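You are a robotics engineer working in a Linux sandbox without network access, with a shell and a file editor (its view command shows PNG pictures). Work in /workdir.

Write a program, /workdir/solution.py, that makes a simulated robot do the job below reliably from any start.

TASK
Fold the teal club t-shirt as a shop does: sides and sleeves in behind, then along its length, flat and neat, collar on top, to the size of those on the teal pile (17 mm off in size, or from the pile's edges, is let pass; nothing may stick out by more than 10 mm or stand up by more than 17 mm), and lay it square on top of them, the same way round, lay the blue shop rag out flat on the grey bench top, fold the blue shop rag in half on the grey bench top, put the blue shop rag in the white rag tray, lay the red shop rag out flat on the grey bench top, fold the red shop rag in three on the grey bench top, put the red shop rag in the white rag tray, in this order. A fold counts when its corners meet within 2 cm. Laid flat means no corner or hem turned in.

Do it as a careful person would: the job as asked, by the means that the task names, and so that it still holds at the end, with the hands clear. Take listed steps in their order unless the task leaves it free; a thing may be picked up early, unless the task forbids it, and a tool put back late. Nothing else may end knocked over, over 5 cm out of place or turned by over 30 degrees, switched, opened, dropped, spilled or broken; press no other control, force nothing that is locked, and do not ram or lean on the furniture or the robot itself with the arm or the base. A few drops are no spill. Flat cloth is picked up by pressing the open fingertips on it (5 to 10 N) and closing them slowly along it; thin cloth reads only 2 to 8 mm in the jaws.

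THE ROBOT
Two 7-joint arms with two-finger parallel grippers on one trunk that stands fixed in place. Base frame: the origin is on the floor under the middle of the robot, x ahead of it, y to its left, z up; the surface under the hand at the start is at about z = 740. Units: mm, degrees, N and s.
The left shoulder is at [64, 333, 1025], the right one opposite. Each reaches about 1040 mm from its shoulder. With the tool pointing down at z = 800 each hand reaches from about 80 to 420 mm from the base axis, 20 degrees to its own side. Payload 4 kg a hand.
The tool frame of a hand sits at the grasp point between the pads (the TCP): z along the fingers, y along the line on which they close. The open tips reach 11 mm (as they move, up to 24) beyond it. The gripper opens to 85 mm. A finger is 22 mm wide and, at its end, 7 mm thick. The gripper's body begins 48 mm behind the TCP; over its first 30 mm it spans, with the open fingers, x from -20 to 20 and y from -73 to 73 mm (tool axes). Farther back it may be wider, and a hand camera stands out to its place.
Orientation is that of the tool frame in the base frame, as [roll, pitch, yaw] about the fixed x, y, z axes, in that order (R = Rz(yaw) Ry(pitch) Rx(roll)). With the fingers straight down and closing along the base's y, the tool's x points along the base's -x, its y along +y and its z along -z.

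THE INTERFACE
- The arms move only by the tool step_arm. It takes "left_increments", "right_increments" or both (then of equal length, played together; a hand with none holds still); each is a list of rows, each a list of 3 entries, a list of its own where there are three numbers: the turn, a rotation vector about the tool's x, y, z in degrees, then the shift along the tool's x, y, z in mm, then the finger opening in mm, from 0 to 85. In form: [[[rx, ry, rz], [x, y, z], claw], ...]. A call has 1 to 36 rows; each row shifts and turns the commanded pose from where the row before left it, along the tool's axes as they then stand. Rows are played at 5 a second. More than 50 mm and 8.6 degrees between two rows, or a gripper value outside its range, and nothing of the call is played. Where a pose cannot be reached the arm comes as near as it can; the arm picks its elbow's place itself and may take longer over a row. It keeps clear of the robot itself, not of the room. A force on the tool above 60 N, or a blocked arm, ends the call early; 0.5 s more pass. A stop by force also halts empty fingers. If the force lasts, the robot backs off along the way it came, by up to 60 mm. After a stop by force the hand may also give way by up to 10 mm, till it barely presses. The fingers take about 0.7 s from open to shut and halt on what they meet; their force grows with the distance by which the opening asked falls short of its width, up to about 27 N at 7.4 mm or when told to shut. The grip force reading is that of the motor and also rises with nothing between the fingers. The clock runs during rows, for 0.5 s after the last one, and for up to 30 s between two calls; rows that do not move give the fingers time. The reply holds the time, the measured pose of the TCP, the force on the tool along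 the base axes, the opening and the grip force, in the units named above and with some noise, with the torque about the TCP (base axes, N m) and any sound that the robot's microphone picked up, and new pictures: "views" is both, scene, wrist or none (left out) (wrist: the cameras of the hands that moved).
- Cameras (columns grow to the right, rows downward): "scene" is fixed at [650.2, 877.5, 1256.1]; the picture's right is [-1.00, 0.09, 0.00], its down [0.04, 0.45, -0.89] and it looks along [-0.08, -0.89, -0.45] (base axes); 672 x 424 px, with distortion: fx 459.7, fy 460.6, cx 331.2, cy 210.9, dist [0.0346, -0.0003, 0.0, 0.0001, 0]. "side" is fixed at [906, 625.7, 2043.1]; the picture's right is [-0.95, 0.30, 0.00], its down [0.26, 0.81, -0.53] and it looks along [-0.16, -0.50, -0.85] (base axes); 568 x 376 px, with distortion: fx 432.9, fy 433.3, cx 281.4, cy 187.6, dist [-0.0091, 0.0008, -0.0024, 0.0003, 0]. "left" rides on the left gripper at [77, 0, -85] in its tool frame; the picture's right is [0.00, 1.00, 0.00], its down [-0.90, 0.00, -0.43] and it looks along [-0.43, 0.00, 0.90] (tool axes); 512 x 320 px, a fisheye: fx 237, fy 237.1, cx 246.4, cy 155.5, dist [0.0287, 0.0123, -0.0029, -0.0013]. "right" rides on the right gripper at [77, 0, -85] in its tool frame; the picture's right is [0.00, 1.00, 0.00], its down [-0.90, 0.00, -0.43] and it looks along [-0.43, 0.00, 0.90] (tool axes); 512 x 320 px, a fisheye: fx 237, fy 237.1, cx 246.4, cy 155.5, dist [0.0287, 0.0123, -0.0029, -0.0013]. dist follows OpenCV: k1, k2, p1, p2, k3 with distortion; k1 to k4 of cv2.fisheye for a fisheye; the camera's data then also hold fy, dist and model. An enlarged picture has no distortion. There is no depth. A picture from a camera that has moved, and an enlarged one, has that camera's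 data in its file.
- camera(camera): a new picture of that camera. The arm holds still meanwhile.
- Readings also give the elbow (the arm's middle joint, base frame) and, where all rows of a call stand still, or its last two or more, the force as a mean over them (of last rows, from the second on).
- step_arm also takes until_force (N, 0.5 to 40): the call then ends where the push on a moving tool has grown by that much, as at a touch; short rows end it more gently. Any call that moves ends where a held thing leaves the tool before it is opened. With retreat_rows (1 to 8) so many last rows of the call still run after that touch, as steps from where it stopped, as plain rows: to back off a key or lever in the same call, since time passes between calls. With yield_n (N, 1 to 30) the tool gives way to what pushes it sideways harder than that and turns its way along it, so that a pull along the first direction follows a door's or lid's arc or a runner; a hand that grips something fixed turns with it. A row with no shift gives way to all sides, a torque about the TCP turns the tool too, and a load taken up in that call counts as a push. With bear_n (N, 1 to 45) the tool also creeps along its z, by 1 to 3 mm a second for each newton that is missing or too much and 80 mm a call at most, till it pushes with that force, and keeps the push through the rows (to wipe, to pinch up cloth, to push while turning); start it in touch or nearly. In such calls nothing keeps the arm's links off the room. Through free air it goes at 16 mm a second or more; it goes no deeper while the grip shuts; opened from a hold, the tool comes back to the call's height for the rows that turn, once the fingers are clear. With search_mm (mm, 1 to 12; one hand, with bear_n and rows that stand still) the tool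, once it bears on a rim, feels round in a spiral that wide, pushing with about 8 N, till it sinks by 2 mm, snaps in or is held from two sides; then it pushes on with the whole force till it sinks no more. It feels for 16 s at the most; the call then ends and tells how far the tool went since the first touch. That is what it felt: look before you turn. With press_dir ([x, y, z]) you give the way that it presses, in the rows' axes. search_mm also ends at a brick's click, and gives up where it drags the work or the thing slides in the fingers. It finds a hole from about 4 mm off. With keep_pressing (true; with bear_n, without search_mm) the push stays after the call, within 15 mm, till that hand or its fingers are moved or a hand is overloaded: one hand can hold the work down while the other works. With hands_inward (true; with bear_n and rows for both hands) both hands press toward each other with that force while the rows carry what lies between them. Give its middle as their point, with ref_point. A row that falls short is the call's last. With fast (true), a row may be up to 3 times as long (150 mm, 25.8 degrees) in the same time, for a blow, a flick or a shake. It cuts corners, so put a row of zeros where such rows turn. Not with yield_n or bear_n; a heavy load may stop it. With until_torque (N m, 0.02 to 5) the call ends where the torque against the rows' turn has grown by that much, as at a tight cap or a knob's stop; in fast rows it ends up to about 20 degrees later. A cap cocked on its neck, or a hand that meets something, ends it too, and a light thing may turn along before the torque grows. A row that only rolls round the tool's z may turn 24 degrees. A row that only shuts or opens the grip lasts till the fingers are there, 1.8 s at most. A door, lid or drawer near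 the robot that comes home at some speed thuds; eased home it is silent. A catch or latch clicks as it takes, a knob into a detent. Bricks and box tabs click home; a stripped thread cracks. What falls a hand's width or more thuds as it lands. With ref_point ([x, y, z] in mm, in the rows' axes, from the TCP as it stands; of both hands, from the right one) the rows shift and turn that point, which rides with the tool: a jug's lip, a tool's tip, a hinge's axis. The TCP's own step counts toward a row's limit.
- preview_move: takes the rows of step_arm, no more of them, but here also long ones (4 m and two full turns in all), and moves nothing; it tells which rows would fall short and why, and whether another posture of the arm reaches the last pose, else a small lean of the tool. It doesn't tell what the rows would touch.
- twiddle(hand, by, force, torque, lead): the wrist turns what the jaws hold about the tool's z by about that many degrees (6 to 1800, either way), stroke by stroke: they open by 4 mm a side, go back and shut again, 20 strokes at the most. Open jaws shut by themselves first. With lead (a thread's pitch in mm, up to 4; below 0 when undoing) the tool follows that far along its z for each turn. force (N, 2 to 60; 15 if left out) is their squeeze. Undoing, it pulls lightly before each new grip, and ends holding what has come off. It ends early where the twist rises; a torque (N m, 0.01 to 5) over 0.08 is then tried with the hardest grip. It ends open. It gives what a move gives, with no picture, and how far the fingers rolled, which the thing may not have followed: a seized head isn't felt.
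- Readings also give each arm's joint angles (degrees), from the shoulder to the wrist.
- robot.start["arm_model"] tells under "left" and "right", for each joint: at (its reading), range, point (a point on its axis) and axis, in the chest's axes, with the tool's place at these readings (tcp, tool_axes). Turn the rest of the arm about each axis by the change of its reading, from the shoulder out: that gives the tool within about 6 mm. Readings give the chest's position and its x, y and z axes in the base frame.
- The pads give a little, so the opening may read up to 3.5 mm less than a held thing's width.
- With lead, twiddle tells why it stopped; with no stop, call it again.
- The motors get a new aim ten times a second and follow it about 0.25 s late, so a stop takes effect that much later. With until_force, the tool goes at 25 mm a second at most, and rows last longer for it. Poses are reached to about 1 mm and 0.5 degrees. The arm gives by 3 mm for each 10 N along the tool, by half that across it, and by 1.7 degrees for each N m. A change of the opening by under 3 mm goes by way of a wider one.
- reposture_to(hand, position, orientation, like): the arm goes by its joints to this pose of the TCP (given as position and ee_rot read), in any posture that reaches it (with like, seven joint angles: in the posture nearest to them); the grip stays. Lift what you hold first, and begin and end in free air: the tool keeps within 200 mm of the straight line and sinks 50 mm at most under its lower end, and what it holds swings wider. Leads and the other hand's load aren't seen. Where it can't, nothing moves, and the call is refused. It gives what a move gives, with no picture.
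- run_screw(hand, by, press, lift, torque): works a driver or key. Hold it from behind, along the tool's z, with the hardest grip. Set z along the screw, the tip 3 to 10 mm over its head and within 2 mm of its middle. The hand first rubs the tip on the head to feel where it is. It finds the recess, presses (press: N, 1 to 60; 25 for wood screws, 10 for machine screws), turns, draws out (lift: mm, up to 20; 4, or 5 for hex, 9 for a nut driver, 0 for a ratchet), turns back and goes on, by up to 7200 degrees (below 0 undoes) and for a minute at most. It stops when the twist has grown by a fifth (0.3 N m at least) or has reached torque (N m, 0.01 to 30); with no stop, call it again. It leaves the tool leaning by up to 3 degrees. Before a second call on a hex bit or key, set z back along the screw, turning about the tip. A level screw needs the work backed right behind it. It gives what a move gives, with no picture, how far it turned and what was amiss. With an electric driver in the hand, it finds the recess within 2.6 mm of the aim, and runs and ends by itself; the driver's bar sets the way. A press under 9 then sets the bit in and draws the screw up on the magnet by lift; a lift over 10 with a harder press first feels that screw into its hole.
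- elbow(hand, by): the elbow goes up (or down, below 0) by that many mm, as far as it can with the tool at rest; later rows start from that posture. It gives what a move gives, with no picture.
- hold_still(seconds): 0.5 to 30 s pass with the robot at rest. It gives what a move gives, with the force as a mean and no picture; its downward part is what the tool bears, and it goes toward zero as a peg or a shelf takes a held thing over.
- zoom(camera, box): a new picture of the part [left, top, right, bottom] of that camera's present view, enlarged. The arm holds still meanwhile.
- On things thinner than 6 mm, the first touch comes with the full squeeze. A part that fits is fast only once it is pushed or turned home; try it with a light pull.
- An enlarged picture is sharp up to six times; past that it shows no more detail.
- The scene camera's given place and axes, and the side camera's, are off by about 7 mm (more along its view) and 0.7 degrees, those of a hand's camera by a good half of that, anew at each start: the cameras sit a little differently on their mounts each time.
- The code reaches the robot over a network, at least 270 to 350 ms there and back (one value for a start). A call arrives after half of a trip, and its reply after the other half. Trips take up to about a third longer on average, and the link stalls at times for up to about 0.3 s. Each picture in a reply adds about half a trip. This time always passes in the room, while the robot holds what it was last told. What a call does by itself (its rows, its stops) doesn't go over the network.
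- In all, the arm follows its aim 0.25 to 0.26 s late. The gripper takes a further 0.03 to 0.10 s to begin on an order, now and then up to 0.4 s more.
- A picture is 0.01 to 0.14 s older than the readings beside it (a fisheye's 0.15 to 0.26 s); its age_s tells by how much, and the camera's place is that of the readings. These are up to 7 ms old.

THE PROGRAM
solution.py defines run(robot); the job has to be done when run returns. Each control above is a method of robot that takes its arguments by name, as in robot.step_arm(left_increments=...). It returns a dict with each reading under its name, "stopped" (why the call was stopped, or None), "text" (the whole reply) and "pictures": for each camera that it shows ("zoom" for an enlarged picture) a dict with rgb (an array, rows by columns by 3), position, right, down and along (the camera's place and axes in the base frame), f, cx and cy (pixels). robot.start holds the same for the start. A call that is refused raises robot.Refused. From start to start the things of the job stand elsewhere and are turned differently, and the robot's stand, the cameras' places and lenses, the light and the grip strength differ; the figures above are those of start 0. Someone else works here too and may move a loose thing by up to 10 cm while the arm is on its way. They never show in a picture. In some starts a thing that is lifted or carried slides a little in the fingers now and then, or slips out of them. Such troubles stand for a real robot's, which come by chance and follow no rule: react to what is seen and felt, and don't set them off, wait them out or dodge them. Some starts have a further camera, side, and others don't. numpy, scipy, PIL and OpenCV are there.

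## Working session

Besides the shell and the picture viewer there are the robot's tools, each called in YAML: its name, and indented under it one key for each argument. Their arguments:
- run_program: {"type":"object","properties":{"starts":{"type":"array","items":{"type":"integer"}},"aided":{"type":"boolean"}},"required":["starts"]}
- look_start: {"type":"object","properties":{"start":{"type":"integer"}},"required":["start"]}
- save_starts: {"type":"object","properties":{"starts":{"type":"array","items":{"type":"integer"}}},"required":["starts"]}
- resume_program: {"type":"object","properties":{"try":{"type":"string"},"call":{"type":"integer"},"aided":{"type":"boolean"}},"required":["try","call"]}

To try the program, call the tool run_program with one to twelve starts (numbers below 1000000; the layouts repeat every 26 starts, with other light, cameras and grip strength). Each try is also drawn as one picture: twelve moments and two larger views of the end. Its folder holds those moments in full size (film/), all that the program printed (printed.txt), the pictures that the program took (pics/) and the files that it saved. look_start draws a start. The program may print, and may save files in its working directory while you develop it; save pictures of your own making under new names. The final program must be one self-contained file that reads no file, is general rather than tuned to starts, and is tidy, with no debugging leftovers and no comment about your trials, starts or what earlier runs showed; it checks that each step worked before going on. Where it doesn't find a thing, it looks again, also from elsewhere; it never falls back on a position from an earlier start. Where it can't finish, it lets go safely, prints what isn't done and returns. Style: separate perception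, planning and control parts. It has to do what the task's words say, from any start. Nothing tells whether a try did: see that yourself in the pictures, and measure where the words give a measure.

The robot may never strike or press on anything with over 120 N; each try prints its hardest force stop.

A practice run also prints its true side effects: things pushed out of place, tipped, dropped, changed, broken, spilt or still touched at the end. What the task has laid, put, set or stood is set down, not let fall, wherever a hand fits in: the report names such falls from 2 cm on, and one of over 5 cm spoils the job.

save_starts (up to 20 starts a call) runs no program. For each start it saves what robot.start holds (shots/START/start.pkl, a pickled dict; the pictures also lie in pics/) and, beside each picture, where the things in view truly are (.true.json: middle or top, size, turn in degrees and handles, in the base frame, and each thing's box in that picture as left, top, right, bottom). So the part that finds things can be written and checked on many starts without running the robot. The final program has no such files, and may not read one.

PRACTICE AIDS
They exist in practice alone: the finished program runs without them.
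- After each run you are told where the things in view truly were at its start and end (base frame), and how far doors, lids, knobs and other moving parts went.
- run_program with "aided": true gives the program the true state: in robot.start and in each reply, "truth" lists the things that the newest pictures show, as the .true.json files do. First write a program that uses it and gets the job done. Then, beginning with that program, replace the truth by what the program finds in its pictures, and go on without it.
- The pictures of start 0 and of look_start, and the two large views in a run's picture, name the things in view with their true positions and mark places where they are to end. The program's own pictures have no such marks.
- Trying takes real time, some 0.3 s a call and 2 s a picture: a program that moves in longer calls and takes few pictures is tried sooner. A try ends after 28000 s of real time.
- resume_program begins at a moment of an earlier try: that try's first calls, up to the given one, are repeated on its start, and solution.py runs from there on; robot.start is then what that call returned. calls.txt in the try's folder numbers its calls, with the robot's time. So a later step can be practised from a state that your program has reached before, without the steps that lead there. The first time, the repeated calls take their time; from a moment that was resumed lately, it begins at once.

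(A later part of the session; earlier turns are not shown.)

```bash
cd /workdir; cat src/j_moves.py
```

```text
# ======================================================================================
# The job
# ======================================================================================

def outline_points(polygon, step=40.0):
    """Points along a polygon's sides."""
    return np.concatenate([np.linspace(a, b, 1 + int(length(b - a) / step), endpoint=False)
                           for a, b in zip(polygon, np.roll(polygon, -1, 0))])


def cover_points(polygon):
    """Points along a polygon's sides, and a few within."""
    rim = outline_points(polygon)
    return np.concatenate([rim, (rim[::3] + rim.mean(0)) / 2])


def within_reach(place):
    return np.clip(place, (270, -420), (790, 560))


class Worker:
    """The moves that the job is made of. Each returns where the cloth should then lie."""

    def __init__(self, robot):
        self.room = Room()
        self.body = Body(robot, self.room)
        self.eyes = Eyes(self.body)
        self.fingers = Fingers(self.body)

    def holds(self, move):
        if move.finger_gap(self.room) < 4:
            return None
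        return plan_holds(self.body.arms, self.body.resting(), self.room, move.grips, move.stops)

    def cost(self, moves):
        """What the first of these moves that the arms allow would cost them; infinite if there is none."""
        return next((holds[0].cost + 60 * rank for rank, holds in enumerate(map(self.holds, moves)) if holds), math.inf)

    def take(self, name, moves):
        """Pinches the cloth for the first of these moves that the arms allow."""
        for move in moves:
            holds = self.holds(move)
            if holds:
                hook('plan', name, move.grips, holds, move.stops)
                with contextlib.suppress(NoWay):
                    self.fingers.pinch(holds)
                    return holds, move
        raise NoWay(f"the hands cannot {name}")

    def move(self, name, moves):
        holds, move = self.take(name, moves)
        self.fingers.carry(holds, move.spanning(self.fingers.span()) if move.slack else move.stops, first=True)
        self.fingers.let_go(holds, move)
        return move.result

    def smooth(self, tip, outward):
        """Strokes a corner of a cloth outward."""
        grip = Grip(tip - 9 * outward, outward, 62, 0, play=20)
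        holds = self.holds(Move([grip], [Stop(grip.spot, BENCH + 50)], outward, 0))
        if holds:
            hook('plan', 'iron', [grip], holds, holds[0].stops)
            self.fingers.smooth(holds[0], [(-31, opening) for opening in range(8, 63, 6)])

    def pat(self, spots, floor):
        """Pats a cloth flat at these spots."""
        stops = [Stop(spot, floor + height) for spot in spots for height in (47, V['plow'], V['plow'], 47)]
        holds = self.holds(Move([Grip(spots[0], (0, 1), 2, 0, play=60, floor=floor + 45)], stops, (0, 1), 0))
        if holds:
            hook('plan', 'pat', [holds[0].grip], holds, stops)
            self.fingers.pat(holds[0], stops)

    def draw_out(self, cloth, shape, grips, hang, home, bearings):
        """Lifts a cloth by the first of these grips that a hand can take, and lays it down drawn out long."""
        footprint = cover_points(np.array([(0, 30), (0, -30), (-hang / 2, -110), (-hang, -80), (-hang, 80), (-hang / 2, 110)]))

        def bother(places, bearing):
            return 0.3 * np.linalg.norm(places - direction(bearing) * hang / 2 - home, axis=1)

        def moves():
            placings = list(itertools.islice(self.room.placings(cloth, footprint, bearings, bother), 8))
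            for some in (placings[:4], placings[4:]):
                for grip, (end, bearing, _) in itertools.product(grips, some):
                    above = within_reach(end - direction(bearing) * (hang + V['drag1']))
                    stops = hang_stops([grip], shape.centre, hang + grip.floor - BENCH, above[None], 0)
                    stops += lay_stops(end[None], bearing, length(end - above), 0)
                    yield Move([grip], stops, direction(bearing), 20, result=(end + rotated(footprint, bearing), end))

        return self.move(f"draw the {CLOTHS[cloth]} out", moves())

    def lay_out(self, cloth, shape, grips, footprint, home, lead=None, wanted=None, targets=None, span=None, unroll=False, most=None):
        """Lifts a cloth by two grips, draws it taut and lays it down with the grips ahead.

        The footprint is the cloth as it should lie behind the grips. lead is the way that the cloth
        must go, as it lies now, for the right face to come up, and wanted is the best bearing.
        targets, if given, are the only places and bearings to choose from.
        """
        hang, middle = -footprint[:, 0].min(), (footprint.min(0) + footprint.max(0)) / 2
        gap = grips[0].held - grips[1].held
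        line, span, footprint = unit(gap), span or length(gap), cover_points(footprint)

        def turn_for(bearing):
            if lead is None:
                return wrap(bearing - heading(left_of(line)), 180)
            return wrap(bearing - heading(left_of(line) * np.sign(left_of(line) @ lead)))

        def crosses(bearing):
            apart = [rotated(gap, turn)[1] for turn in np.linspace(0, turn_for(bearing), 9)]
            return min(apart) < -115 and max(apart) > 115

        def bother(places, bearing):
            behind = places - direction(bearing) * (hang + 20)
            askew = abs(wrap(bearing, 180)) * 0.8 if wanted is None else abs(wrap(bearing - wanted)) * 1.5
            return (0.3 * np.linalg.norm(places + rotated(middle, bearing) - home, axis=1) + askew
                    + 0.6 * np.linalg.norm(behind - within_reach(behind), axis=1)
                    + 0.6 * np.linalg.norm(places - np.clip(places, (300, -300), (680, 330)), axis=1)
                    + 4 * max(abs(turn_for(bearing)) - 100, 0) + 1000 * crosses(bearing))

        def planned(end, bearing, width):
            turn, way = turn_for(bearing), direction(bearing)
            above = within_reach(end - way * (hang + V['drag2']))
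            apart = np.outer((0.5, -0.5), rotated(line, turn))
            stops = hang_stops(grips, shape.centre, hang + grips[0].floor - BENCH, above + apart * min(span - 8, length(gap) + 30), turn)
            stops += [Stop(above + apart * width, stops[-1].heights, turn)]
            stops += lay_stops(end + apart * width, bearing, length(end - above), turn)
            return Move(grips, stops, [unit(way + side) for side in apart], V['uforth'] if unroll else V['wipe'], unroll, (end, bearing))

        if not self.holds(Move(grips, [Stop([grip.held for grip in grips], PILE_TOP + 60)], line, 0)):
            targets = []
        elif targets is None:
            targets = itertools.islice(self.room.placings(cloth, footprint, range(0, 360, 15), bother), 10)
        holds, move = self.take(f"lay the {CLOTHS[cloth]} out", (
            planned(end, bearing, span) for end, bearing, *_ in targets if abs(turn_for(bearing)) < 135 and not crosses(bearing)))
        end, bearing = move.result
        self.fingers.carry(holds, move.stops[:-3], first=True)
        width = self.fingers.stretch(holds, most or span + 70) - V['slack']
        hook('span', span, width)
        move = planned(end, bearing, width)
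        self.fingers.carry(holds, move.stops[-3:])
        self.fingers.let_go(holds, move)
        return end + rotated(footprint, bearing)


class Work:
    """Takes a cloth through its steps: flat, folded, put away. Where one goes wrong, it starts over.

    Once the robot's clock has passed until, a flawed step is let stand and reported instead.
    """

    GRACE = 200.0

    def __init__(self, worker, cloth, until):
        self.worker, self.eyes, self.room = worker, worker.eyes, worker.room
        self.cloth, self.name, self.until = cloth, CLOTHS[cloth], until
        self.expected, self.held, self.kinds, self.flaws = None, None, [], []

    def late(self, grace=0.0):
        return self.worker.body.clock() > self.until + grace

    def do(self):
        """Tells what is not done."""
        while not self.late(self.GRACE):
            self.flaws = []
            try:
                self.put_away(*self.fold(*self.flatten()))
                return self.flaws
            except Trouble as trouble:
                self.kinds = []
                self.recover(trouble)
        return [f"the {self.name} is not folded and put away"]

    def recover(self, trouble):
        hook('trouble', trouble)
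        self.worker.fingers.put_down()
        self.expected = None
        if isinstance(trouble, Untidy):
            self.attempt(trouble.undo)
        elif isinstance(trouble, NoWay):
            self.attempt(lambda: self.open(self.look()))

    def attempt(self, move, *arguments):
        """Makes a move that may fail without harm."""
        try:
            move(*arguments)
        except Trouble as trouble:
            hook('trouble', trouble)
            self.worker.fingers.put_down()
            self.expected = None
            self.kinds.append("slip")

    def require(self, good, flaw, undo):
        if not good and not self.late():
            raise Untidy(flaw, undo)
        self.flaws += [flaw] * (not good)

    def look(self):
        return self.eyes.look(self.cloth, self.expected)

    def open(self, shape):
        """One move toward having the cloth flat: the first lay with two hands that can be made, else a draw with one."""
        for kind, lay in self.lays(shape):
            with contextlib.suppress(NoWay):
                hook('kind', kind)
                self.expected = self.worker.lay_out(self.cloth, shape, home=self.HOME, **lay)
                self.kinds.append(kind)
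                return
        hook('kind', 'draw')
        self.draw(shape, self.draw_grips(shape) + top_grips(self.room, shape.middle))

    def draw(self, shape, grips):
        self.expected, self.held = self.worker.draw_out(self.cloth, shape, grips, self.HANG, self.HOME + (30, 0), self.BEARINGS)
        self.kinds.append("draw")

    def taking_up(self, shape, spot):
        """The move that undoes a fold by lifting the cloth at a spot."""
        return lambda: (hook('kind', 'undo'), self.draw(shape, top_grips(self.room, spot) + top_grips(self.room, shape.middle)))
```

```bash
cd /workdir; cat src/g_plan.py
```

```text
# ======================================================================================
# Planning
# ======================================================================================

class Room:
    """What the arms and the cloths have to keep clear of."""

    NEAR, FAR, STAND_TOP = 200.0, 990.0, 900.0

    def __init__(self):
        self.right, self.left = -490.0, 500.0
        self.pile = self.tray = None
        self.cloths = {}

    def arm_gap(self, balls):
        """How far rows of balls keep from the walls, the robot's stand, the bench and what stands on it."""
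        x, y, z = np.moveaxis(balls, -1, 0)
        under = z - BALL_RADII * (np.arange(len(BALL_RADII)) < len(BALL_RADII) - 1)
        gaps = [y - BALL_RADII - self.right - 12, self.FAR - x - BALL_RADII, under[..., :-1] - BENCH - 4,
                np.maximum(x - self.NEAR + 15, z - self.STAND_TOP) - BALL_RADII]
        if self.pile:
            gaps.append(np.maximum(self.pile.distance(balls[..., :2]) - BALL_RADII - 12, under - PILE_TOP - 3))
        if self.tray:
            off_rim = np.abs((np.abs(self.tray.local(balls[..., :2])) - self.tray.size / 2 + 2).max(-1))
            gaps.append(np.maximum(off_rim - BALL_RADII, under - TRAY_RIM - 6))
        return min(gap.min() for gap in gaps)

    def finger_gap(self, spots, floor):
        """How far fingertips at these places keep from the tray's rim and from the sides of the pile."""
        off_rim = np.abs((np.abs(self.tray.local(spots)) - self.tray.size / 2 + 2).max(-1)).min() - 2
        return math.inf if floor >= PILE_TOP else min(off_rim, self.pile.distance(spots).min() - 6)

    def floor_at(self, place):
        """The height of what lies under a place."""
        if self.pile.distance(place) == 0:
            return PILE_TOP
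        return TRAY_FLOOR if self.tray.distance(place) == 0 else BENCH

    def space(self, cloth):
        """A function that tells how far places lie from the bench's edges and from the other things."""
        grid = Grid((100, -760), (1100, 860), 8.0)
        places = grid.places()
        x, y = np.moveaxis(places, -1, 0)
        free = (x > self.NEAR) & (x < self.FAR) & (y > self.right) & (y < self.left)
        for box in (self.pile, self.tray):
            free &= box.distance(places) > 0
        for other, shape in self.cloths.items():
            if other != cloth:
                free &= shape.inside(places) < 0
        field = grid.cell * (ndimage.distance_transform_edt(free) - ndimage.distance_transform_edt(~free))
        return lambda spots: grid.read(field, spots)

    def placings(self, cloth, footprint, bearings, bother):
        """Places, bearings and costs for a footprint (points along and across the bearing); the best first.

        bother(places, bearing) adds what else speaks against them.
        """
        space = self.space(cloth)
        places = Grid((220, -500), (900, 700), 20.0).places().reshape(-1, 2)
        found = []
        for bearing in bearings:
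            crowding = np.maximum(28 - space(places[:, None] + rotated(footprint, bearing)), 0)
            costs = 4 * crowding.max(1) + 8 * crowding.mean(1) + bother(places, bearing)
            found += [(costs[i], bearing, places[i]) for i in np.argsort(costs)[:40]]
        given = []
        for cost, bearing, place in sorted(found, key=lambda entry: entry[0]):
            if not any(abs(wrap(bearing - b)) < 20 and length(place - p) < 50 for b, p in given):
                given.append((bearing, place))
                yield place, bearing, cost


class Grip:
    """Where and how to pinch cloth.

    The fingers come down round spot and close along outward, or up to play degrees off it. The hand
    slides meanwhile, so that the inner finger may stay put, and dip lowers the outer one. spare is the
    cloth beyond the pinch, and least is what the jaws should read.
    """

    def __init__(self, spot, outward, opening, spare, play=30, slide=0.0, floor=BENCH, dip=0.0, least=1.85, fuss=18, press=7.0, roll=0.0):
        self.fuss, self.press, self.roll = fuss, press, roll
        self.spot, self.outward, self.least = np.asarray(spot, float), unit(outward), least
        self.opening, self.spare, self.play, self.floor, self.dip = opening, spare, play, floor, dip
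        self.slide = -slide * opening / 2 * self.outward
        self.held = self.spot + self.slide - roll * self.outward
        self.edge = self.held + self.outward * spare

    @classmethod
    def across(cls, edge, outward, opening, depth, **options):
        """Rolls an edge up against the outer finger; the inner one comes down so deep within the cloth."""
        grip = cls(edge - unit(outward) * (depth - opening / 2), outward, opening, depth - 4, **options)
        grip.edge = np.asarray(edge, float)
        return grip


class Stop:
    """A moment of a move: where the fingertips are, by how much the cloth has turned, and how far it is turned over."""

    def __init__(self, places, heights, turn=0.0, pace=45.0, lean=(0.0, 0.0), over=0.0):
        self.places = np.reshape(places, (-1, 2))
        self.heights = np.broadcast_to(heights, len(self.places))
        self.turn, self.pace, self.lean, self.over = turn, pace, np.asarray(lean), over


class Move:
    """Grips, the stops that they go through, and how they let go.

    At the end the held edges face along ways, and the fingers go on that way by stroke. An edge that
    was turned over is stroked flat; any other is unrolled. result is where the cloth should then lie.
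    """

    def __init__(self, grips, stops, ways, stroke, unroll=False, result=None, opening=20.0, rise=1.0, slack=0.0):
        self.slack = slack
        self.grips, self.stops, self.stroke, self.unroll, self.result = grips, stops, stroke, unroll, result
        self.ways = np.broadcast_to(ways, (len(grips), 2))
        self.back = (max(grip.spare for grip in grips) + V['uback']) * unroll
        self.opening, self.rise = self.back + 4 if unroll else opening, rise

    def spanning(self, span):
        """The stops for hands that took the cloth so far apart; on the way they leave it slack."""
        stops = [copy.copy(stop) for stop in self.stops]
        for stop in stops:
            apart = unit(stop.places[0] - stop.places[1]) * (span - (V['lslack'] if stop is stops[-1] else self.slack))
            stop.places = stop.places.mean(0) + np.outer((0.5, -0.5), apart)
        return stops

    def finger_gap(self, room):
        """How far the fingers keep from the tray and the pile as they let go."""
        first, last = (-self.back, self.stroke + self.opening) if self.unroll else (
            -self.opening / 2, self.stroke + self.opening / 2)
        end = self.stops[-1]
        return min(room.finger_gap(finger_track(place, way, first, last), end.heights[0])
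                   for place, way in zip(end.places, self.ways))


def finger_track(place, way, first, last):
    """Points of the patch that fingers cover, from first to last along a way."""
    along, across = np.meshgrid(np.linspace(first - 7, last + 7, 15), (-11, 0, 11))
    return place + along[..., None] * way + across[..., None] * left_of(way)


class Stance:
    """A hand over a grip, turned to a yaw and tilted about the line on which it closes."""

    HOVER = 9.0

    def __init__(self, hand, arm, room, grip, yaw, tilt):
        self.hand, self.arm, self.room, self.grip, self.known = hand, arm, room, grip, {}
        self.askew = wrap(yaw + 90 - heading(grip.outward), 180)
        height = grip.floor + self.HOVER + 11 * abs(math.sin(math.radians(tilt)))
        self.pose = tool_at((*grip.spot, height), yaw, tilt * direction(yaw) - grip.dip * grip.outward, fingertips(grip.opening))

    def posture(self, swivel):
        """The arm's joints and balls, or None if it cannot stand so."""
        if swivel not in self.known:
            joints = self.arm.natural(self.pose, swivel)
            balls = None if joints is None else self.arm.balls(joints)
            self.known[swivel] = (joints, balls) if joints is not None and self.room.arm_gap(balls) > 0 else None
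        return self.known[swivel]


class Hold:
    """One hand's way of taking a grip and carrying it through stops; its lean turns with the cloth."""

    def __init__(self, stance, index, stops, lean):
        self.stance, self.index, self.stops, self.lean = stance, index, stops, lean
        self.hand, self.arm, self.grip, self.pinch = stance.hand, stance.arm, stance.grip, stance.pose
        self.traced, self.posture, self.cost = {}, None, 0.0

    def pose(self, stop):
        place, yaw = stop.places[self.index], self.pinch[3] + stop.turn - 2 * stop.over * self.stance.askew
        lean = rotated(self.lean, stop.turn) + stop.lean
        pose = self.arm.posed((*place, stop.heights[self.index]), yaw, lean, fingertips())
        return shifted(pose, up=np.abs(tool_axes(pose)[2, :2]) @ (11, 8))

    def way(self):
        return [shifted(self.pinch, self.grip.held - self.grip.spot, 12)] + [self.pose(stop) for stop in self.stops]

    def hand_balls(self):
        return np.array([pose[:3] + HAND_BALLS @ tool_axes(pose).T for pose in self.way])

    def balls(self, counts, swivel):
        """The arm's balls along the move, or None if it can't be made."""
        if swivel not in self.traced:
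            keys = [self.pinch] + self.way
            poses = [a + (b - a) * k / n for a, b, n in zip(keys, keys[1:], counts) for k in range(1, n + 1)]
            traced = self.arm.trace(self.stance.posture(swivel)[0], poses)
            self.traced[swivel] = traced[1] if traced and self.stance.room.arm_gap(traced[1]) > 0 else None
        return self.traced[swivel]


def hold_choices(hand, arm, room, grips, index, stops):
    """The ways in which a hand may take one of the grips, each with a cost and the elbow's swivel."""
    grip, choices = grips[index], []
    inward = unit(grips[1 - index].held - grip.held) if len(grips) == 2 else np.array([0, -SIDE[hand]])
    for off in (0, grip.play, -grip.play):
        closing = rotated(grip.outward, off)
        if room.finger_gap(finger_track(grip.spot, closing, -grip.opening / 2, grip.opening / 2), grip.floor) < 7:
            continue
        for yaw, tilt in itertools.product(arm.yaws(grip.spot, heading(closing) - 90), (0, 15, -15, 30, -30, 45, -45)):
            stance = Stance(hand, arm, room, grip, yaw, tilt)
            twist = max(abs(yaw + stop.turn - arm.mid_yaw(stop.places[index])) for stop in stops)
            if twist < 185 and 250 < arm.upright(stance.pose)[4] < arm.upper + arm.fore - 14:
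                for lean in (0, 16, 32, 48):
                    hold = Hold(stance, index, stops, lean * inward)
                    cost = grip.fuss * bool(off) + 0.5 * abs(tilt) + 0.5 * lean + 0.25 * max(twist - 90, 0)
                    choices += [(cost + 0.6 * abs(swivel), hold, swivel) for swivel in (0, 45, -45)]
    return sorted(choices, key=lambda choice: choice[0])[:250]


def plan_holds(arms, resting, room, grips, stops, effort=160):
    """The holds with which the hands can take these grips through these stops, or None.

    resting holds the balls of each arm when it is out of the way.
    """
    tips = [np.array([(*grip.edge, grip.floor) for grip in grips])] * 2
    tips += [np.column_stack([stop.places, stop.heights]) for stop in stops]
    turns = np.abs(np.diff([0, 0] + [stop.turn for stop in stops]))
    counts = [1 + int(max(np.linalg.norm(b - a, axis=1).max() / 70, turn / 20))
              for a, b, turn in zip(tips, tips[1:], turns)]
    teams = []
    for hands in itertools.permutations(HANDS, len(grips)):
        stretch = sum(max(max(length(t[i] - arms[h].shoulder) for t in tips) - 650, 0) for i, h in enumerate(hands))
        crossed = max(max(SIDE[hands[0]] * (t[-1, 1] - t[0, 1]) for t in tips), 0)
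        if stretch < 680 and crossed < 130:
            choices = [hold_choices(h, arms[h], room, grips, i, stops) for i, h in enumerate(hands)]
            teams += [(0.1 * stretch + 0.2 * crossed + sum(c[0] for c in team), team) for team in itertools.product(*choices)]

    @functools.cache
    def can_stand(*stances):
        postures = [stance.posture(swivel) for stance, swivel in stances]
        return all(postures) and (len(postures) == 1 or arms_apart(postures[0][1], postures[1][1]) > 0)

    @functools.cache
    def hands_clear(*holds):
        return len(holds) == 1 or arms_apart(holds[0].hand_balls, holds[1].hand_balls) > 0

    for cost, team in sorted(teams, key=lambda entry: entry[0]):
        holds, balls = [hold for _, hold, _ in team], []
        if (any(hold.traced.get(swivel, True) is None for _, hold, swivel in team)
                or not can_stand(*((hold.stance, swivel) for _, hold, swivel in team)) or not hands_clear(*holds)):
            continue
        for _, hold, swivel in team:
            effort -= 0.01 if swivel in hold.traced else 1
            balls.append(hold.balls(counts, swivel))
            if balls[-1] is None:
                break
        else:
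            if arms_apart(balls[0], balls[1] if len(team) == 2 else resting[OTHER[holds[0].hand]]) > 0:
                for _, hold, swivel in team:
                    hold.posture, hold.cost = hold.stance.posture(swivel)[0], cost
                return holds
        if effort < 0:
            break
    return None


def hang_stops(grips, centre, hang, above, turn):
    """Stops that lift held cloth till it hangs free and bring the grips above these places."""
    spots = np.array([grip.held for grip in grips])
    middle, goal = spots.mean(0), above.mean(0)
    start = middle + np.clip(0.6 * (centre - middle), -120, 120)
    start += (np.clip(start, (380, -250), (640, 330)) - start) * 0.6
    stops = [Stop(spots, grips[0].floor + 45), Stop(spots - middle + start, BENCH + hang + 40)]
    steps = 1 + int(abs(turn) / 40)
    for k in range(1, steps + 1):
        share = k / steps
        apart = rotated(spots - middle, share * turn) * (1 - share) + rotated(above - goal, (share - 1) * turn) * share
        stops.append(Stop(start + (goal - start) * share + apart, BENCH + hang + 40 - 20 * share, share * turn))
    return stops


def lay_stops(ends, bearing, run, turn):
    """Stops that draw hanging cloth out on the bench, toward a bearing, till the grips are at the ends."""
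    last = min(70.0, 0.3 * run)
    return [Stop(ends - last * direction(bearing), BENCH + 0.45 * last, turn), Stop(ends, BENCH + 3, turn, pace=25)]


def fold_stops(grips, goals, floor, lean):
    """Stops that turn the held flap over, so that the edge at each grip comes to lie at its goal."""
    held = np.array([grip.edge - grip.outward * grip.spare for grip in grips])
    inward = unit(np.mean(goals, axis=0) - held.mean(0))
    runs = np.array([goal - inward * grip.spare for grip, goal in zip(grips, goals)]) - held
    flaps = np.linalg.norm(runs, axis=1) / 2
    return [Stop(held + along * runs, floor + 3 + up * flaps, pace=25, lean=-share * lean * inward, over=share)
            for along, up, share in V['arc']]


def halving_stops(grips, way, hang):
    """Stops that lift a ridge till both halves of the cloth hang from it, and draw them down, one on the other."""
    held, lean, drag = np.array([grip.held for grip in grips]), -V['rlean'] * way, V['rdrag']
    touch = held + (25 - drag) * way
    return [Stop(held, BENCH + 0.6 * hang, pace=25), Stop(held, BENCH + hang + 20, pace=25),
            Stop(touch - 45 * way, BENCH + hang + 50, pace=25), Stop(touch, BENCH + hang + 20, pace=15),
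            Stop(touch + 0.45 * hang * way, BENCH + 0.92 * hang, pace=15),
            Stop(touch + (0.8 * hang + 0.65 * drag) * way, BENCH + 0.3 * hang, pace=15, lean=lean),
            Stop(touch + (hang + drag) * way, BENCH + V['rlow'], pace=15, lean=lean)]


def draping_stops(grips, end, way, turn, floor, hang, drag):
    """Stops that lift a ridge till the cloth hangs from it, and draw it down along a way till the ridge's middle is at end."""
    held, lean = np.array([grip.held for grip in grips]), -V['rlean'] * way
    middle, touch = held.mean(0), end - (hang + drag) * way
    start = middle - 0.8 * hang * grips[0].outward * bool(grips[0].roll)
    stops = [Stop(held + 0.4 * (start - middle), BENCH + 0.6 * hang, pace=25), Stop(held + start - middle, BENCH + hang + 20, pace=25)]
    for share in np.linspace(0, 1, 2 + int(abs(turn) / 30)):
        stops.append(Stop(start + (touch - 45 * way - start) * share + rotated(held - middle, share * turn), floor + hang + V['dhigh'], share * turn, pace=25))
    touch = touch + rotated(held - middle, turn)
    return stops + [Stop(touch + along * way, floor + height, turn, pace=15, lean=lean * leaning) for along, height, leaning in (
        (-15, hang + 50, 0), (0, hang + 20, 0), (0.45 * hang, 0.92 * hang, 0), (0.8 * hang + 0.65 * drag, 0.3 * hang, 1), (hang + drag, V['rlow'], 1))]


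def transfer_stops(grips, packet, goal, floor, drag, flip=False, lean=0.0):
    """Stops that lift a folded cloth by the edge that its box's axis points to, and lay it into the box goal.

    That edge ends up where the axis of goal points to; with flip, the other face comes up.
    """
    turn = wrap(heading(goal.axis) - heading(packet.axis) + 180 * flip)
    held = np.array([grip.edge - grip.outward * grip.spare for grip in grips])
    middle = held.mean(0)
    ahead = packet.local(middle)[0]
    hang = ahead + packet.size[0] / 2
    high = max(floor, PILE_TOP) + hang + 40
    start, end = middle - 0.8 * hang * packet.axis, goal.at(ahead + goal.size[0] / 2 - packet.size[0] / 2, 0)
    above = end - goal.axis * (hang + drag)
    stops = [Stop(held - back * hang * packet.axis, grips[0].floor + 10 + up * hang, pace=25)
             for back, up in ((0.15, 0.3), (0.5, 0.72), (0.8, 1.05))]
    for share in np.linspace(0, 1, 2 + int(abs(turn) / 30)):
        stops.append(Stop(start + (above - start) * share + rotated(held - middle, share * turn), high, share * turn, pace=25))
    apart = rotated(held - middle, turn)
    lean = -lean * goal.axis
    stops.append(Stop(above + apart, floor + hang + 14, turn, pace=8, lean=lean))
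    stops += [Stop(end + apart - goal.axis * (back * hang + share * drag), floor + V['tlow'] + up * hang, turn, pace=15, lean=lean)
              for back, share, up in ((0.85, 1, 0.9), (0.55, 0.6, 0.66), (0.2, 0.2, 0.3), (0, 0, 0))]
    return stops


def camera_poses(arms, sample, outline):
    """Hands and poses from which a hand's camera sees most of an outline; the best first."""
    middle = (outline.min(0) + outline.max(0)) / 2
    found = []
    for hand, height, ahead, turn in itertools.product(HANDS, (400, 490, 580), (-70, -20, 30, 80), (0, 90)):
        yaw = 180 - turn * SIDE[hand]
        place = np.clip(middle + ahead * direction(yaw + 180), (330, -380), (760, 640))
        pose = arms[hand].posed((*place, BENCH + height), yaw, -10 * direction(yaw), CAMERA_ON_TOOL)
        seen = sample.from_pose(pose).sees(outline, BENCH).mean()
        found.append((600 * (1 - seen) + 0.12 * height + 0.15 * length(place - middle) + 0.25 * turn
                      + 0.5 * length(pose[4:]) + 0.1 * max(-SIDE[hand] * place[1], -60), hand, pose))
    return [(hand, pose) for _, hand, pose in sorted(found, key=lambda entry: entry[0])]
```

```bash
cd /workdir; cat src/h_ctl.py
```

```text
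# ======================================================================================
# Control
# ======================================================================================

class Slip(Trouble):
    """The fingers did not get the cloth, or lost it."""


class Body:
    """Moves the arms along poses, after checking the way against the joints and the room."""

    CALL_ROWS = 36
    CLEAR = BENCH + 150

    def __init__(self, robot, room):
        self.robot, self.room = robot, room
        chest = np.array(robot.start["chest position"], float)
        self.arms = {h: Arm(robot.start["arm_model"][h], chest) for h in HANDS}
        self.reply = dict(robot.start)
        self.opening = {h: min(85.0, self.width(h)) for h in HANDS}

    def resting(self):
        """The balls of each arm at its resting place."""
        return {h: self.arms[h].balls(self.posture(h, self.rest(h))) for h in HANDS}

    def note(self, reply):
        self.reply.update(reply)
        return reply

    def clock(self):
        return float(self.reply["t"])

    def joints(self, hand):
        return np.array(self.reply[hand + "_joint angles"], float)

    def pose(self, hand):
        return self.arms[hand].pose_of(np.array(self.reply[hand + "_position"], float),
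                                       self.reply[hand + "_ee_rot"], self.joints(hand))

    def tip(self, hand):
        pose = self.pose(hand)
        return pose[:3] + tool_axes(pose) @ fingertips(self.width(hand))

    def width(self, hand):
        return float(self.reply[hand + "_width"])

    def picture(self, hand):
        return self.note(self.robot.camera(camera=hand))["pictures"][hand]

    def enlarged(self, hand, box):
        return self.note(self.robot.zoom(camera=hand, box=[int(v) for v in box]))["pictures"]["zoom"]

    def passable(self, ways, twist=360.0):
        """Whether these ways can be gone; an arm that is too near to something may not come nearer."""
        now = {h: self.arms[h].balls(self.joints(h))[None] for h in HANDS}
        balls = dict(now)
        for hand, rows in in_step({h: self.pose(h) for h in ways}, ways, 55).items():
            traced = self.arms[hand].trace(self.joints(hand), rows, twist)
            if traced is None or self.room.arm_gap(traced[1]) < min(0, self.room.arm_gap(now[hand])) - 4:
                return False
            balls[hand] = traced[1]
        return arms_apart(*balls.values()) > min(0, arms_apart(*now.values())) - 4

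    def swing_gap(self, steps):
        """The least gap that is left when the arms go by their joints, one after the other, to these postures."""
        joints, gaps = {h: self.joints(h) for h in HANDS}, [0.0]
        for hand, _, posture in steps:
            balls, other = self.arms[hand].sweep(joints[hand], posture), self.arms[OTHER[hand]].balls(joints[OTHER[hand]])
            gaps += [self.room.arm_gap(balls) - min(0, self.room.arm_gap(balls[0])), balls[:, -1, 2].min() - BENCH - 85,
                     arms_apart(balls, other) - min(0, arms_apart(balls[0], other))]
            joints[hand] = posture
        return min(gaps)

    def swing(self, targets):
        """Brings the arms by their joints to poses and postures, if need be by way of their resting places."""
        rests = {h: (h, self.rest(h), self.posture(h, self.rest(h))) for h in HANDS}
        ends = {h: (h, *targets[h]) for h in HANDS}
        plans = [[rests[h] for h in first] + [ends[h] for h in order]
                 for count in range(3) for first in itertools.permutations(HANDS, count) for order in (HANDS, HANDS[::-1])]
        for steps in plans:
            if self.swing_gap(steps) < -6:
                continue
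            try:
                for hand, pose, posture in steps:
                    if np.abs(posture - self.joints(hand)).max() > 3:
                        angles = Rotation.from_matrix(tool_axes(pose)).as_euler("xyz", degrees=True)
                        self.note(self.robot.reposture_to(hand=hand, position=pose[:3].tolist(),
                                                          orientation=angles.tolist(), like=posture.tolist()))
            except self.robot.Refused:
                continue
            if all(length(self.pose(h)[:3] - targets[h][0][:3]) < 20 for h in HANDS):
                return True
        return False

    def posture(self, hand, pose):
        """Joint angles for a pose that keep the arm clear of the room."""
        arm = self.arms[hand]
        for swivel in (0, 35, -35, 70, -70):
            joints = arm.natural(pose, swivel)
            if joints is not None and self.room.arm_gap(arm.balls(joints)) > 0:
                return joints
        raise NoWay("the arm finds no posture there")

    def play(self, rows, openings=None, **options):
        """Plays rows of poses; openings gives a hand one opening, or one for each row. Tells why it stopped early."""
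        count = len(next(iter(rows.values())))
        claws = {h: np.broadcast_to((openings or {}).get(h, self.opening[h]), count) for h in rows}
        for first in range(0, count, self.CALL_ROWS):
            calls = {}
            for h in rows:
                last, steps = self.pose(h) if first == 0 else rows[h][first - 1], []
                for pose, claw in list(zip(rows[h], claws[h]))[first:first + self.CALL_ROWS]:
                    axes = tool_axes(last)
                    turn = np.degrees(turn_vector(axes.T @ tool_axes(pose)))
                    steps.append([turn.round(3).tolist(), (axes.T @ (pose[:3] - last[:3])).round(3).tolist(),
                                  round(float(claw), 2)])
                    last = pose
                calls[h + "_increments"] = steps
                self.opening[h] = steps[-1][2]
            try:
                stopped = self.note(self.robot.step_arm(**calls, **options))["stopped"]
            except self.robot.Refused as refusal:
                stopped = str(refusal) or "a move was refused"
            if stopped:
                return stopped
        return None

    def follow(self, ways, pace=45.0, openings=None, **options):
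        """Goes through the poses on straight lines."""
        return self.play(in_step({h: self.pose(h) for h in ways}, ways, pace), openings, **options)

    def go(self, ways, pace=45.0, openings=None, within=12.0):
        """Follows ways, and checks that their end was reached."""
        stopped = self.follow(ways, pace, openings)
        if stopped or any(length(self.pose(h)[:3] - ways[h][-1][:3]) > within for h in ways):
            raise Trouble(stopped or "an arm fell short")

    def above(self, hand, pose):
        """A pose over this one, clear of everything on the bench."""
        return pose if pose[2] >= self.CLEAR else self.arms[hand].posed((*pose[:2], self.CLEAR), pose[3], pose[4:])

    def aside(self, hand, poses, by):
        """A hand's pose drawn back toward its resting place and away from the other hand."""
        pose = poses[hand]
        way = self.rest(hand)[:2] - pose[:2]
        return shifted(pose, unit(unit(way) + 0.7 * unit(pose[:2] - poses[OTHER[hand]][:2])) * min(by, length(way) + 40))

    def rest(self, hand, yaw=None):
        """The hand's resting place, turned as nearly to a yaw as is easy."""
        place = (390.0, max(SIDE[hand] * 400.0, self.room.right + 150), 1080.0)
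        middle = self.arms[hand].mid_yaw(place)
        return self.arms[hand].posed(place, middle if yaw is None else np.clip(yaw, middle - 90, middle + 90))

    def travel(self, goals, openings, then=None, postures=None, retry=True):
        """Brings the empty hands to goals, in postures from which they can go on through then.

        postures are known to allow that. A hand without a goal goes out of the way.
        """
        goals = {h: goals[h] if h in goals else self.rest(h, self.pose(h)[3]) for h in HANDS}
        highs = {h: self.above(h, goals[h]) for h in HANDS}
        rises = {h: [self.above(h, self.pose(h))] for h in HANDS}
        steps = len(next(iter(then.values()))) if then else 0
        onward = {h: [goals[h]] + (then or {}).get(h, [goals[h]] * steps) for h in HANDS}
        if self.passable({h: rises[h] + [highs[h]] + onward[h] for h in HANDS}, 100 if retry else 360):
            self.go({h: rises[h] + [highs[h], goals[h]] for h in HANDS}, openings=openings)
            return
        if any(self.pose(h)[2] < self.CLEAR - 5 for h in HANDS):
            self.follow(rises)
            parting = {h: [self.aside(h, {k: self.pose(k) for k in HANDS}, 130)] for h in HANDS}
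            if arms_apart(*(self.arms[h].balls(self.joints(h)) for h in HANDS)) < 60 and self.passable(parting):
                self.follow(parting)
        if self.swing_in(goals, highs, postures or {}, openings):
            return
        if not retry:
            raise NoWay("the hands cannot get there")
        self.withdraw()
        self.travel(goals, openings, then, postures, retry=False)

    def swing_in(self, goals, highs, postures, openings):
        """Swings the arms to waiting places and goes on to the goals, with both hands at once or one by one."""
        for spreads in sorted(itertools.product((0, 130, 260, 390), repeat=2), key=sum):
            targets, balls = {}, {}
            for hand, spread in zip(HANDS, spreads):
                start = goals[hand] if hand in postures else highs[hand]
                known = postures[hand] if hand in postures else self.posture(hand, start)
                wait = self.aside(hand, highs, spread)
                traced = self.arms[hand].trace(known, [*np.linspace(start, highs[hand], 4), *np.linspace(highs[hand], wait, 6)])
                if traced and self.room.arm_gap(traced[1]) > -6:
                    targets[hand], balls[hand] = (wait, traced[0]), traced[1]
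            if len(targets) < 2:
                continue
            orders = [[HANDS]] * bool(arms_apart(*balls.values()) > -8)
            orders += [[(a,), (b,)] for a, b in itertools.permutations(HANDS)
                       if min(arms_apart(balls[a], balls[b][-1]), arms_apart(balls[a][0], balls[b]) + 18) > 10]
            if orders and self.swing(targets):
                for hands in orders[0]:
                    self.go({h: [highs[h], goals[h]] for h in hands}, openings=openings)
                return True
        return False

    def withdraw(self):
        """Raises the elbows and takes the hands to their resting places on straight lines, as far as they can go."""
        for hand in 2 * HANDS:
            if np.abs(self.joints(hand)[[0, 2]]).max() > 100:
                with contextlib.suppress(self.robot.Refused):
                    self.note(self.robot.elbow(hand=hand, by=150))
            pose = self.pose(hand)
            way = {hand: [self.above(hand, pose), self.rest(hand, pose[3])]}
            if length(pose[:3] - way[hand][-1][:3]) > 40 and self.passable(way):
                self.follow(way)


class Fingers:
    """Pinches cloth, carries it and lets it go."""

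    EMPTY = 0.6

    def __init__(self, body):
        self.body = body

    @staticmethod
    def ways(holds, stops):
        return {hold.hand: [hold.pose(stop) for stop in stops] for hold in holds}

    def pinch(self, holds):
        """Takes the grips, in postures that allow the stops to come; a hand that gets nothing tries again, wider."""
        body = self.body
        body.travel({hold.hand: hold.pinch for hold in holds}, {hold.hand: hold.grip.opening for hold in holds},
                    {hold.hand: hold.way for hold in holds}, {hold.hand: hold.posture for hold in holds})
        hook('hover', holds)
        if holds[0].grip.roll:
            self.roll(holds)
        self.shut(holds, 5.0 * (not holds[0].grip.roll))
        for wider in (8, 14):
            empty = [hold for hold in holds if body.width(hold.hand) < (hold.grip.least if wider == 8 else self.EMPTY)]
            if empty:
                hook('again', [(hold.hand, body.width(hold.hand)) for hold in empty])
                again = {hold.hand: hold.pinch for hold in empty}
                body.follow({h: [shifted(body.pose(h), up=20)] for h in again})
                body.go({h: [shifted(pose, up=up) for up in (12, 12, 12, 0)] for h, pose in again.items()},
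                        openings={hold.hand: hold.grip.opening + wider for hold in empty})
                self.shut(empty)
        hook('pinched', holds)
        self.check(holds)

    def roll(self, holds):
        """Draws the top layer inward with the inner finger, so that the fold rolls up onto it."""
        body = self.body
        body.play({hold.hand: [shifted(body.pose(hold.hand), (0.3 * (k % 2), 0) - share * hold.grip.roll * hold.grip.outward, -2.5 * min(k + 1, 2))
                               for k, share in enumerate([0, 0, 0, 0, *np.linspace(0, 1, 7)])] for hold in holds},
                  bear_n=V['rpress'], keep_pressing=True)
        hook('film', holds)

    def shut(self, holds, sink=5.0):
        """Presses the open fingertips on the cloth and closes them along it."""
        body = self.body
        shares = np.array([1] * (4 if sink else 1) + [*np.linspace(1, 0, V['n'] + 1)[1:], 0])
        for _ in range(3):
            rows, openings = {}, {}
            for hold in holds:
                pose, width = body.pose(hold.hand), body.width(hold.hand)
                slide = hold.grip.slide * width / hold.grip.opening
                rows[hold.hand] = [shifted(pose, (1 - share) * slide + (0.3 * (k % 2), 0), -sink * min(k + 1, 2) / 2)
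                                   for k, share in enumerate(shares)]
                openings[hold.hand] = shares * max(width, 0) * (width > 8)
            if not body.play(rows, openings, bear_n=holds[0].grip.press):
                break
            shares, sink = shares[2:], 0.0

    def check(self, holds):
        if any(self.body.width(hold.hand) < self.EMPTY for hold in holds):
            raise Slip("the fingers are empty")

    def carry(self, holds, stops, first=False):
        """Takes the held cloth through stops; where the arms cannot lean as planned at the end, they stay upright."""
        body = self.body
        ways, paces = self.ways(holds, stops), [stop.pace for stop in stops]
        if first:
            ways, paces = {h: [shifted(body.pose(h), up=16)] + way for h, way in ways.items()}, [16] + paces
        try:
            body.go(ways, paces, within=30)
        except Trouble:
            last = stops[-1]
            if not last.lean.any() or any(length(body.tip(hold.hand)[:2] - last.places[hold.index]) > 70 for hold in holds):
                raise
            hook('upright')
            body.go(self.ways(holds, [Stop(last.places, last.heights, last.turn, over=last.over)]), 15, within=30)
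        finally:
            self.check(holds)

    def stretch(self, holds, most):
        """Draws the hands apart till the cloth is taut, and tells how far apart they then are."""
        body = self.body
        a, b = (body.tip(hold.hand)[:2] for hold in holds)
        apart = unit(a - b) * max(most - length(a - b), 10) / 2
        body.follow({hold.hand: [shifted(body.pose(hold.hand), sign * apart)] for hold, sign in zip(holds, (1, -1))},
                    pace=5, until_force=V['taut'])
        self.check(holds)
        return self.span()

    def span(self):
        return length((self.body.tip("left") - self.body.tip("right"))[:2])

    def let_go(self, holds, move):
        hook('laid', holds)
        (self.unroll if move.unroll else self.stroke)(holds, move)
        hook('released', holds)

    def stroke(self, holds, move):
        """Opens the fingers and strokes the edge of the cloth outward as they leave it."""
        body = self.body
        path = [(0, 0)] * 2 + [(move.stroke * k / 3, move.rise * k / 3) for k in (1, 2, 3)] * (move.stroke > 0)
        path += [(move.stroke, 16), (move.stroke, 56)]
        body.play({hold.hand: [shifted(body.pose(hold.hand), out * way, up) for out, up in path]
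                   for hold, way in zip(holds, move.ways)},
                  {hold.hand: max(move.opening, body.width(hold.hand) + 17) for hold in holds})

    def unroll(self, holds, move):
        """Sets the fingers down, draws the cloth back with the inner one till its edge lies flat, and forward again."""
        body = self.body
        rows, openings = {}, {}
        for hold, way in zip(holds, move.ways):
            pose, out = body.pose(hold.hand), rotated(hold.grip.outward, move.stops[-1].turn)
            jaws = unit(tool_axes(pose)[:2, 1])
            jaws *= np.sign(jaws @ out)
            back = -move.back * out
            path = [(np.array([0.3 * (k % 2), 0]), 0) for k in range(3)]
            path += [(back * k / 5, move.opening * k / 5) for k in range(1, 6)]
            path += [(back + (move.stroke * way - back) * k / 5, move.opening) for k in range(6)]
            rows[hold.hand] = [shifted(pose, inner + jaws * opening / 2, -2) for inner, opening in path]
            openings[hold.hand] = np.array([opening for _, opening in path], float)
        if body.play(rows, openings, bear_n=V['kpress']):
            body.play({h: [body.pose(h)] * 3 for h in rows}, dict.fromkeys(rows, move.opening))
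        body.follow({h: [shifted(body.pose(h), up=45)] for h in rows})

    def smooth(self, hold, path):
        """Presses the fingertips along a path: places of the inner finger, outward from the grip's spot, and openings."""
        body, hand, grip, axes = self.body, hold.hand, hold.grip, tool_axes(hold.pinch)
        jaws = unit(axes[:2, 1]) * np.sign(axes[:2, 1] @ grip.outward)

        def pose(inner, opening, height):
            shift = axes @ (fingertips(grip.opening) - fingertips(opening))
            return shifted(hold.pinch, shift[:2] + jaws * (inner + opening / 2), shift[2] + height - Stance.HOVER)

        path = [path[0]] * 3 + [*path, path[-1]]
        body.travel({hand: pose(*path[0], 35)}, {hand: path[0][1]}, {hand: [pose(*path[0], 5)]}, {hand: hold.posture})
        body.go({hand: [pose(*path[0], 5)]})
        body.play({hand: [shifted(pose(*step, 0), (0.3 * (k % 2), 0)) for k, step in enumerate(path)]},
                  {hand: [opening for _, opening in path]}, bear_n=V['ipress'])
        body.follow({hand: [shifted(body.pose(hand), up=45)]})

    def pat(self, hold, stops):
        """Takes the shut fingers through stops."""
        self.body.travel({hold.hand: hold.pinch}, {hold.hand: 2}, {hold.hand: hold.way}, {hold.hand: hold.posture})
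        self.body.go(self.ways([hold], stops), 48)

    def put_down(self):
        """Lowers whatever the hands still hold, over the middle of the bench if they can, and opens them."""
        body, room = self.body, self.body.room
        shut = [h for h in HANDS if body.opening[h] < 1]
        full = [h for h in shut if body.width(h) > self.EMPTY]
        if not shut:
            return
        tips = {h: body.tip(h) for h in shut}
        if full and max(tips[h][2] for h in full) > BENCH + 60:
            middle = np.mean([tips[h][:2] for h in full], axis=0)
            for share in (1, 0.5, 0):
                shift, ways = share * (np.clip(middle, (480, -60), (620, 160)) - middle), {}
                for h, tip in tips.items():
                    place = tip[:2] + shift
                    near = min(box.distance(place) for box in (room.pile, room.tray)) < 50
                    low = (PILE_TOP + 15 if near else BENCH + 20) + 130 * (h not in full)
                    ways[h] = [body.arms[h].posed((*place, z), body.pose(h)[3], point=fingertips()) for z in (tip[2], low)]
                if body.passable(ways):
                    body.follow(ways)
                    break
        body.play({h: [shifted(body.pose(h), up=up) for up in (0, 0, 15, 45)] for h in shut}, dict.fromkeys(shut, 34))
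```

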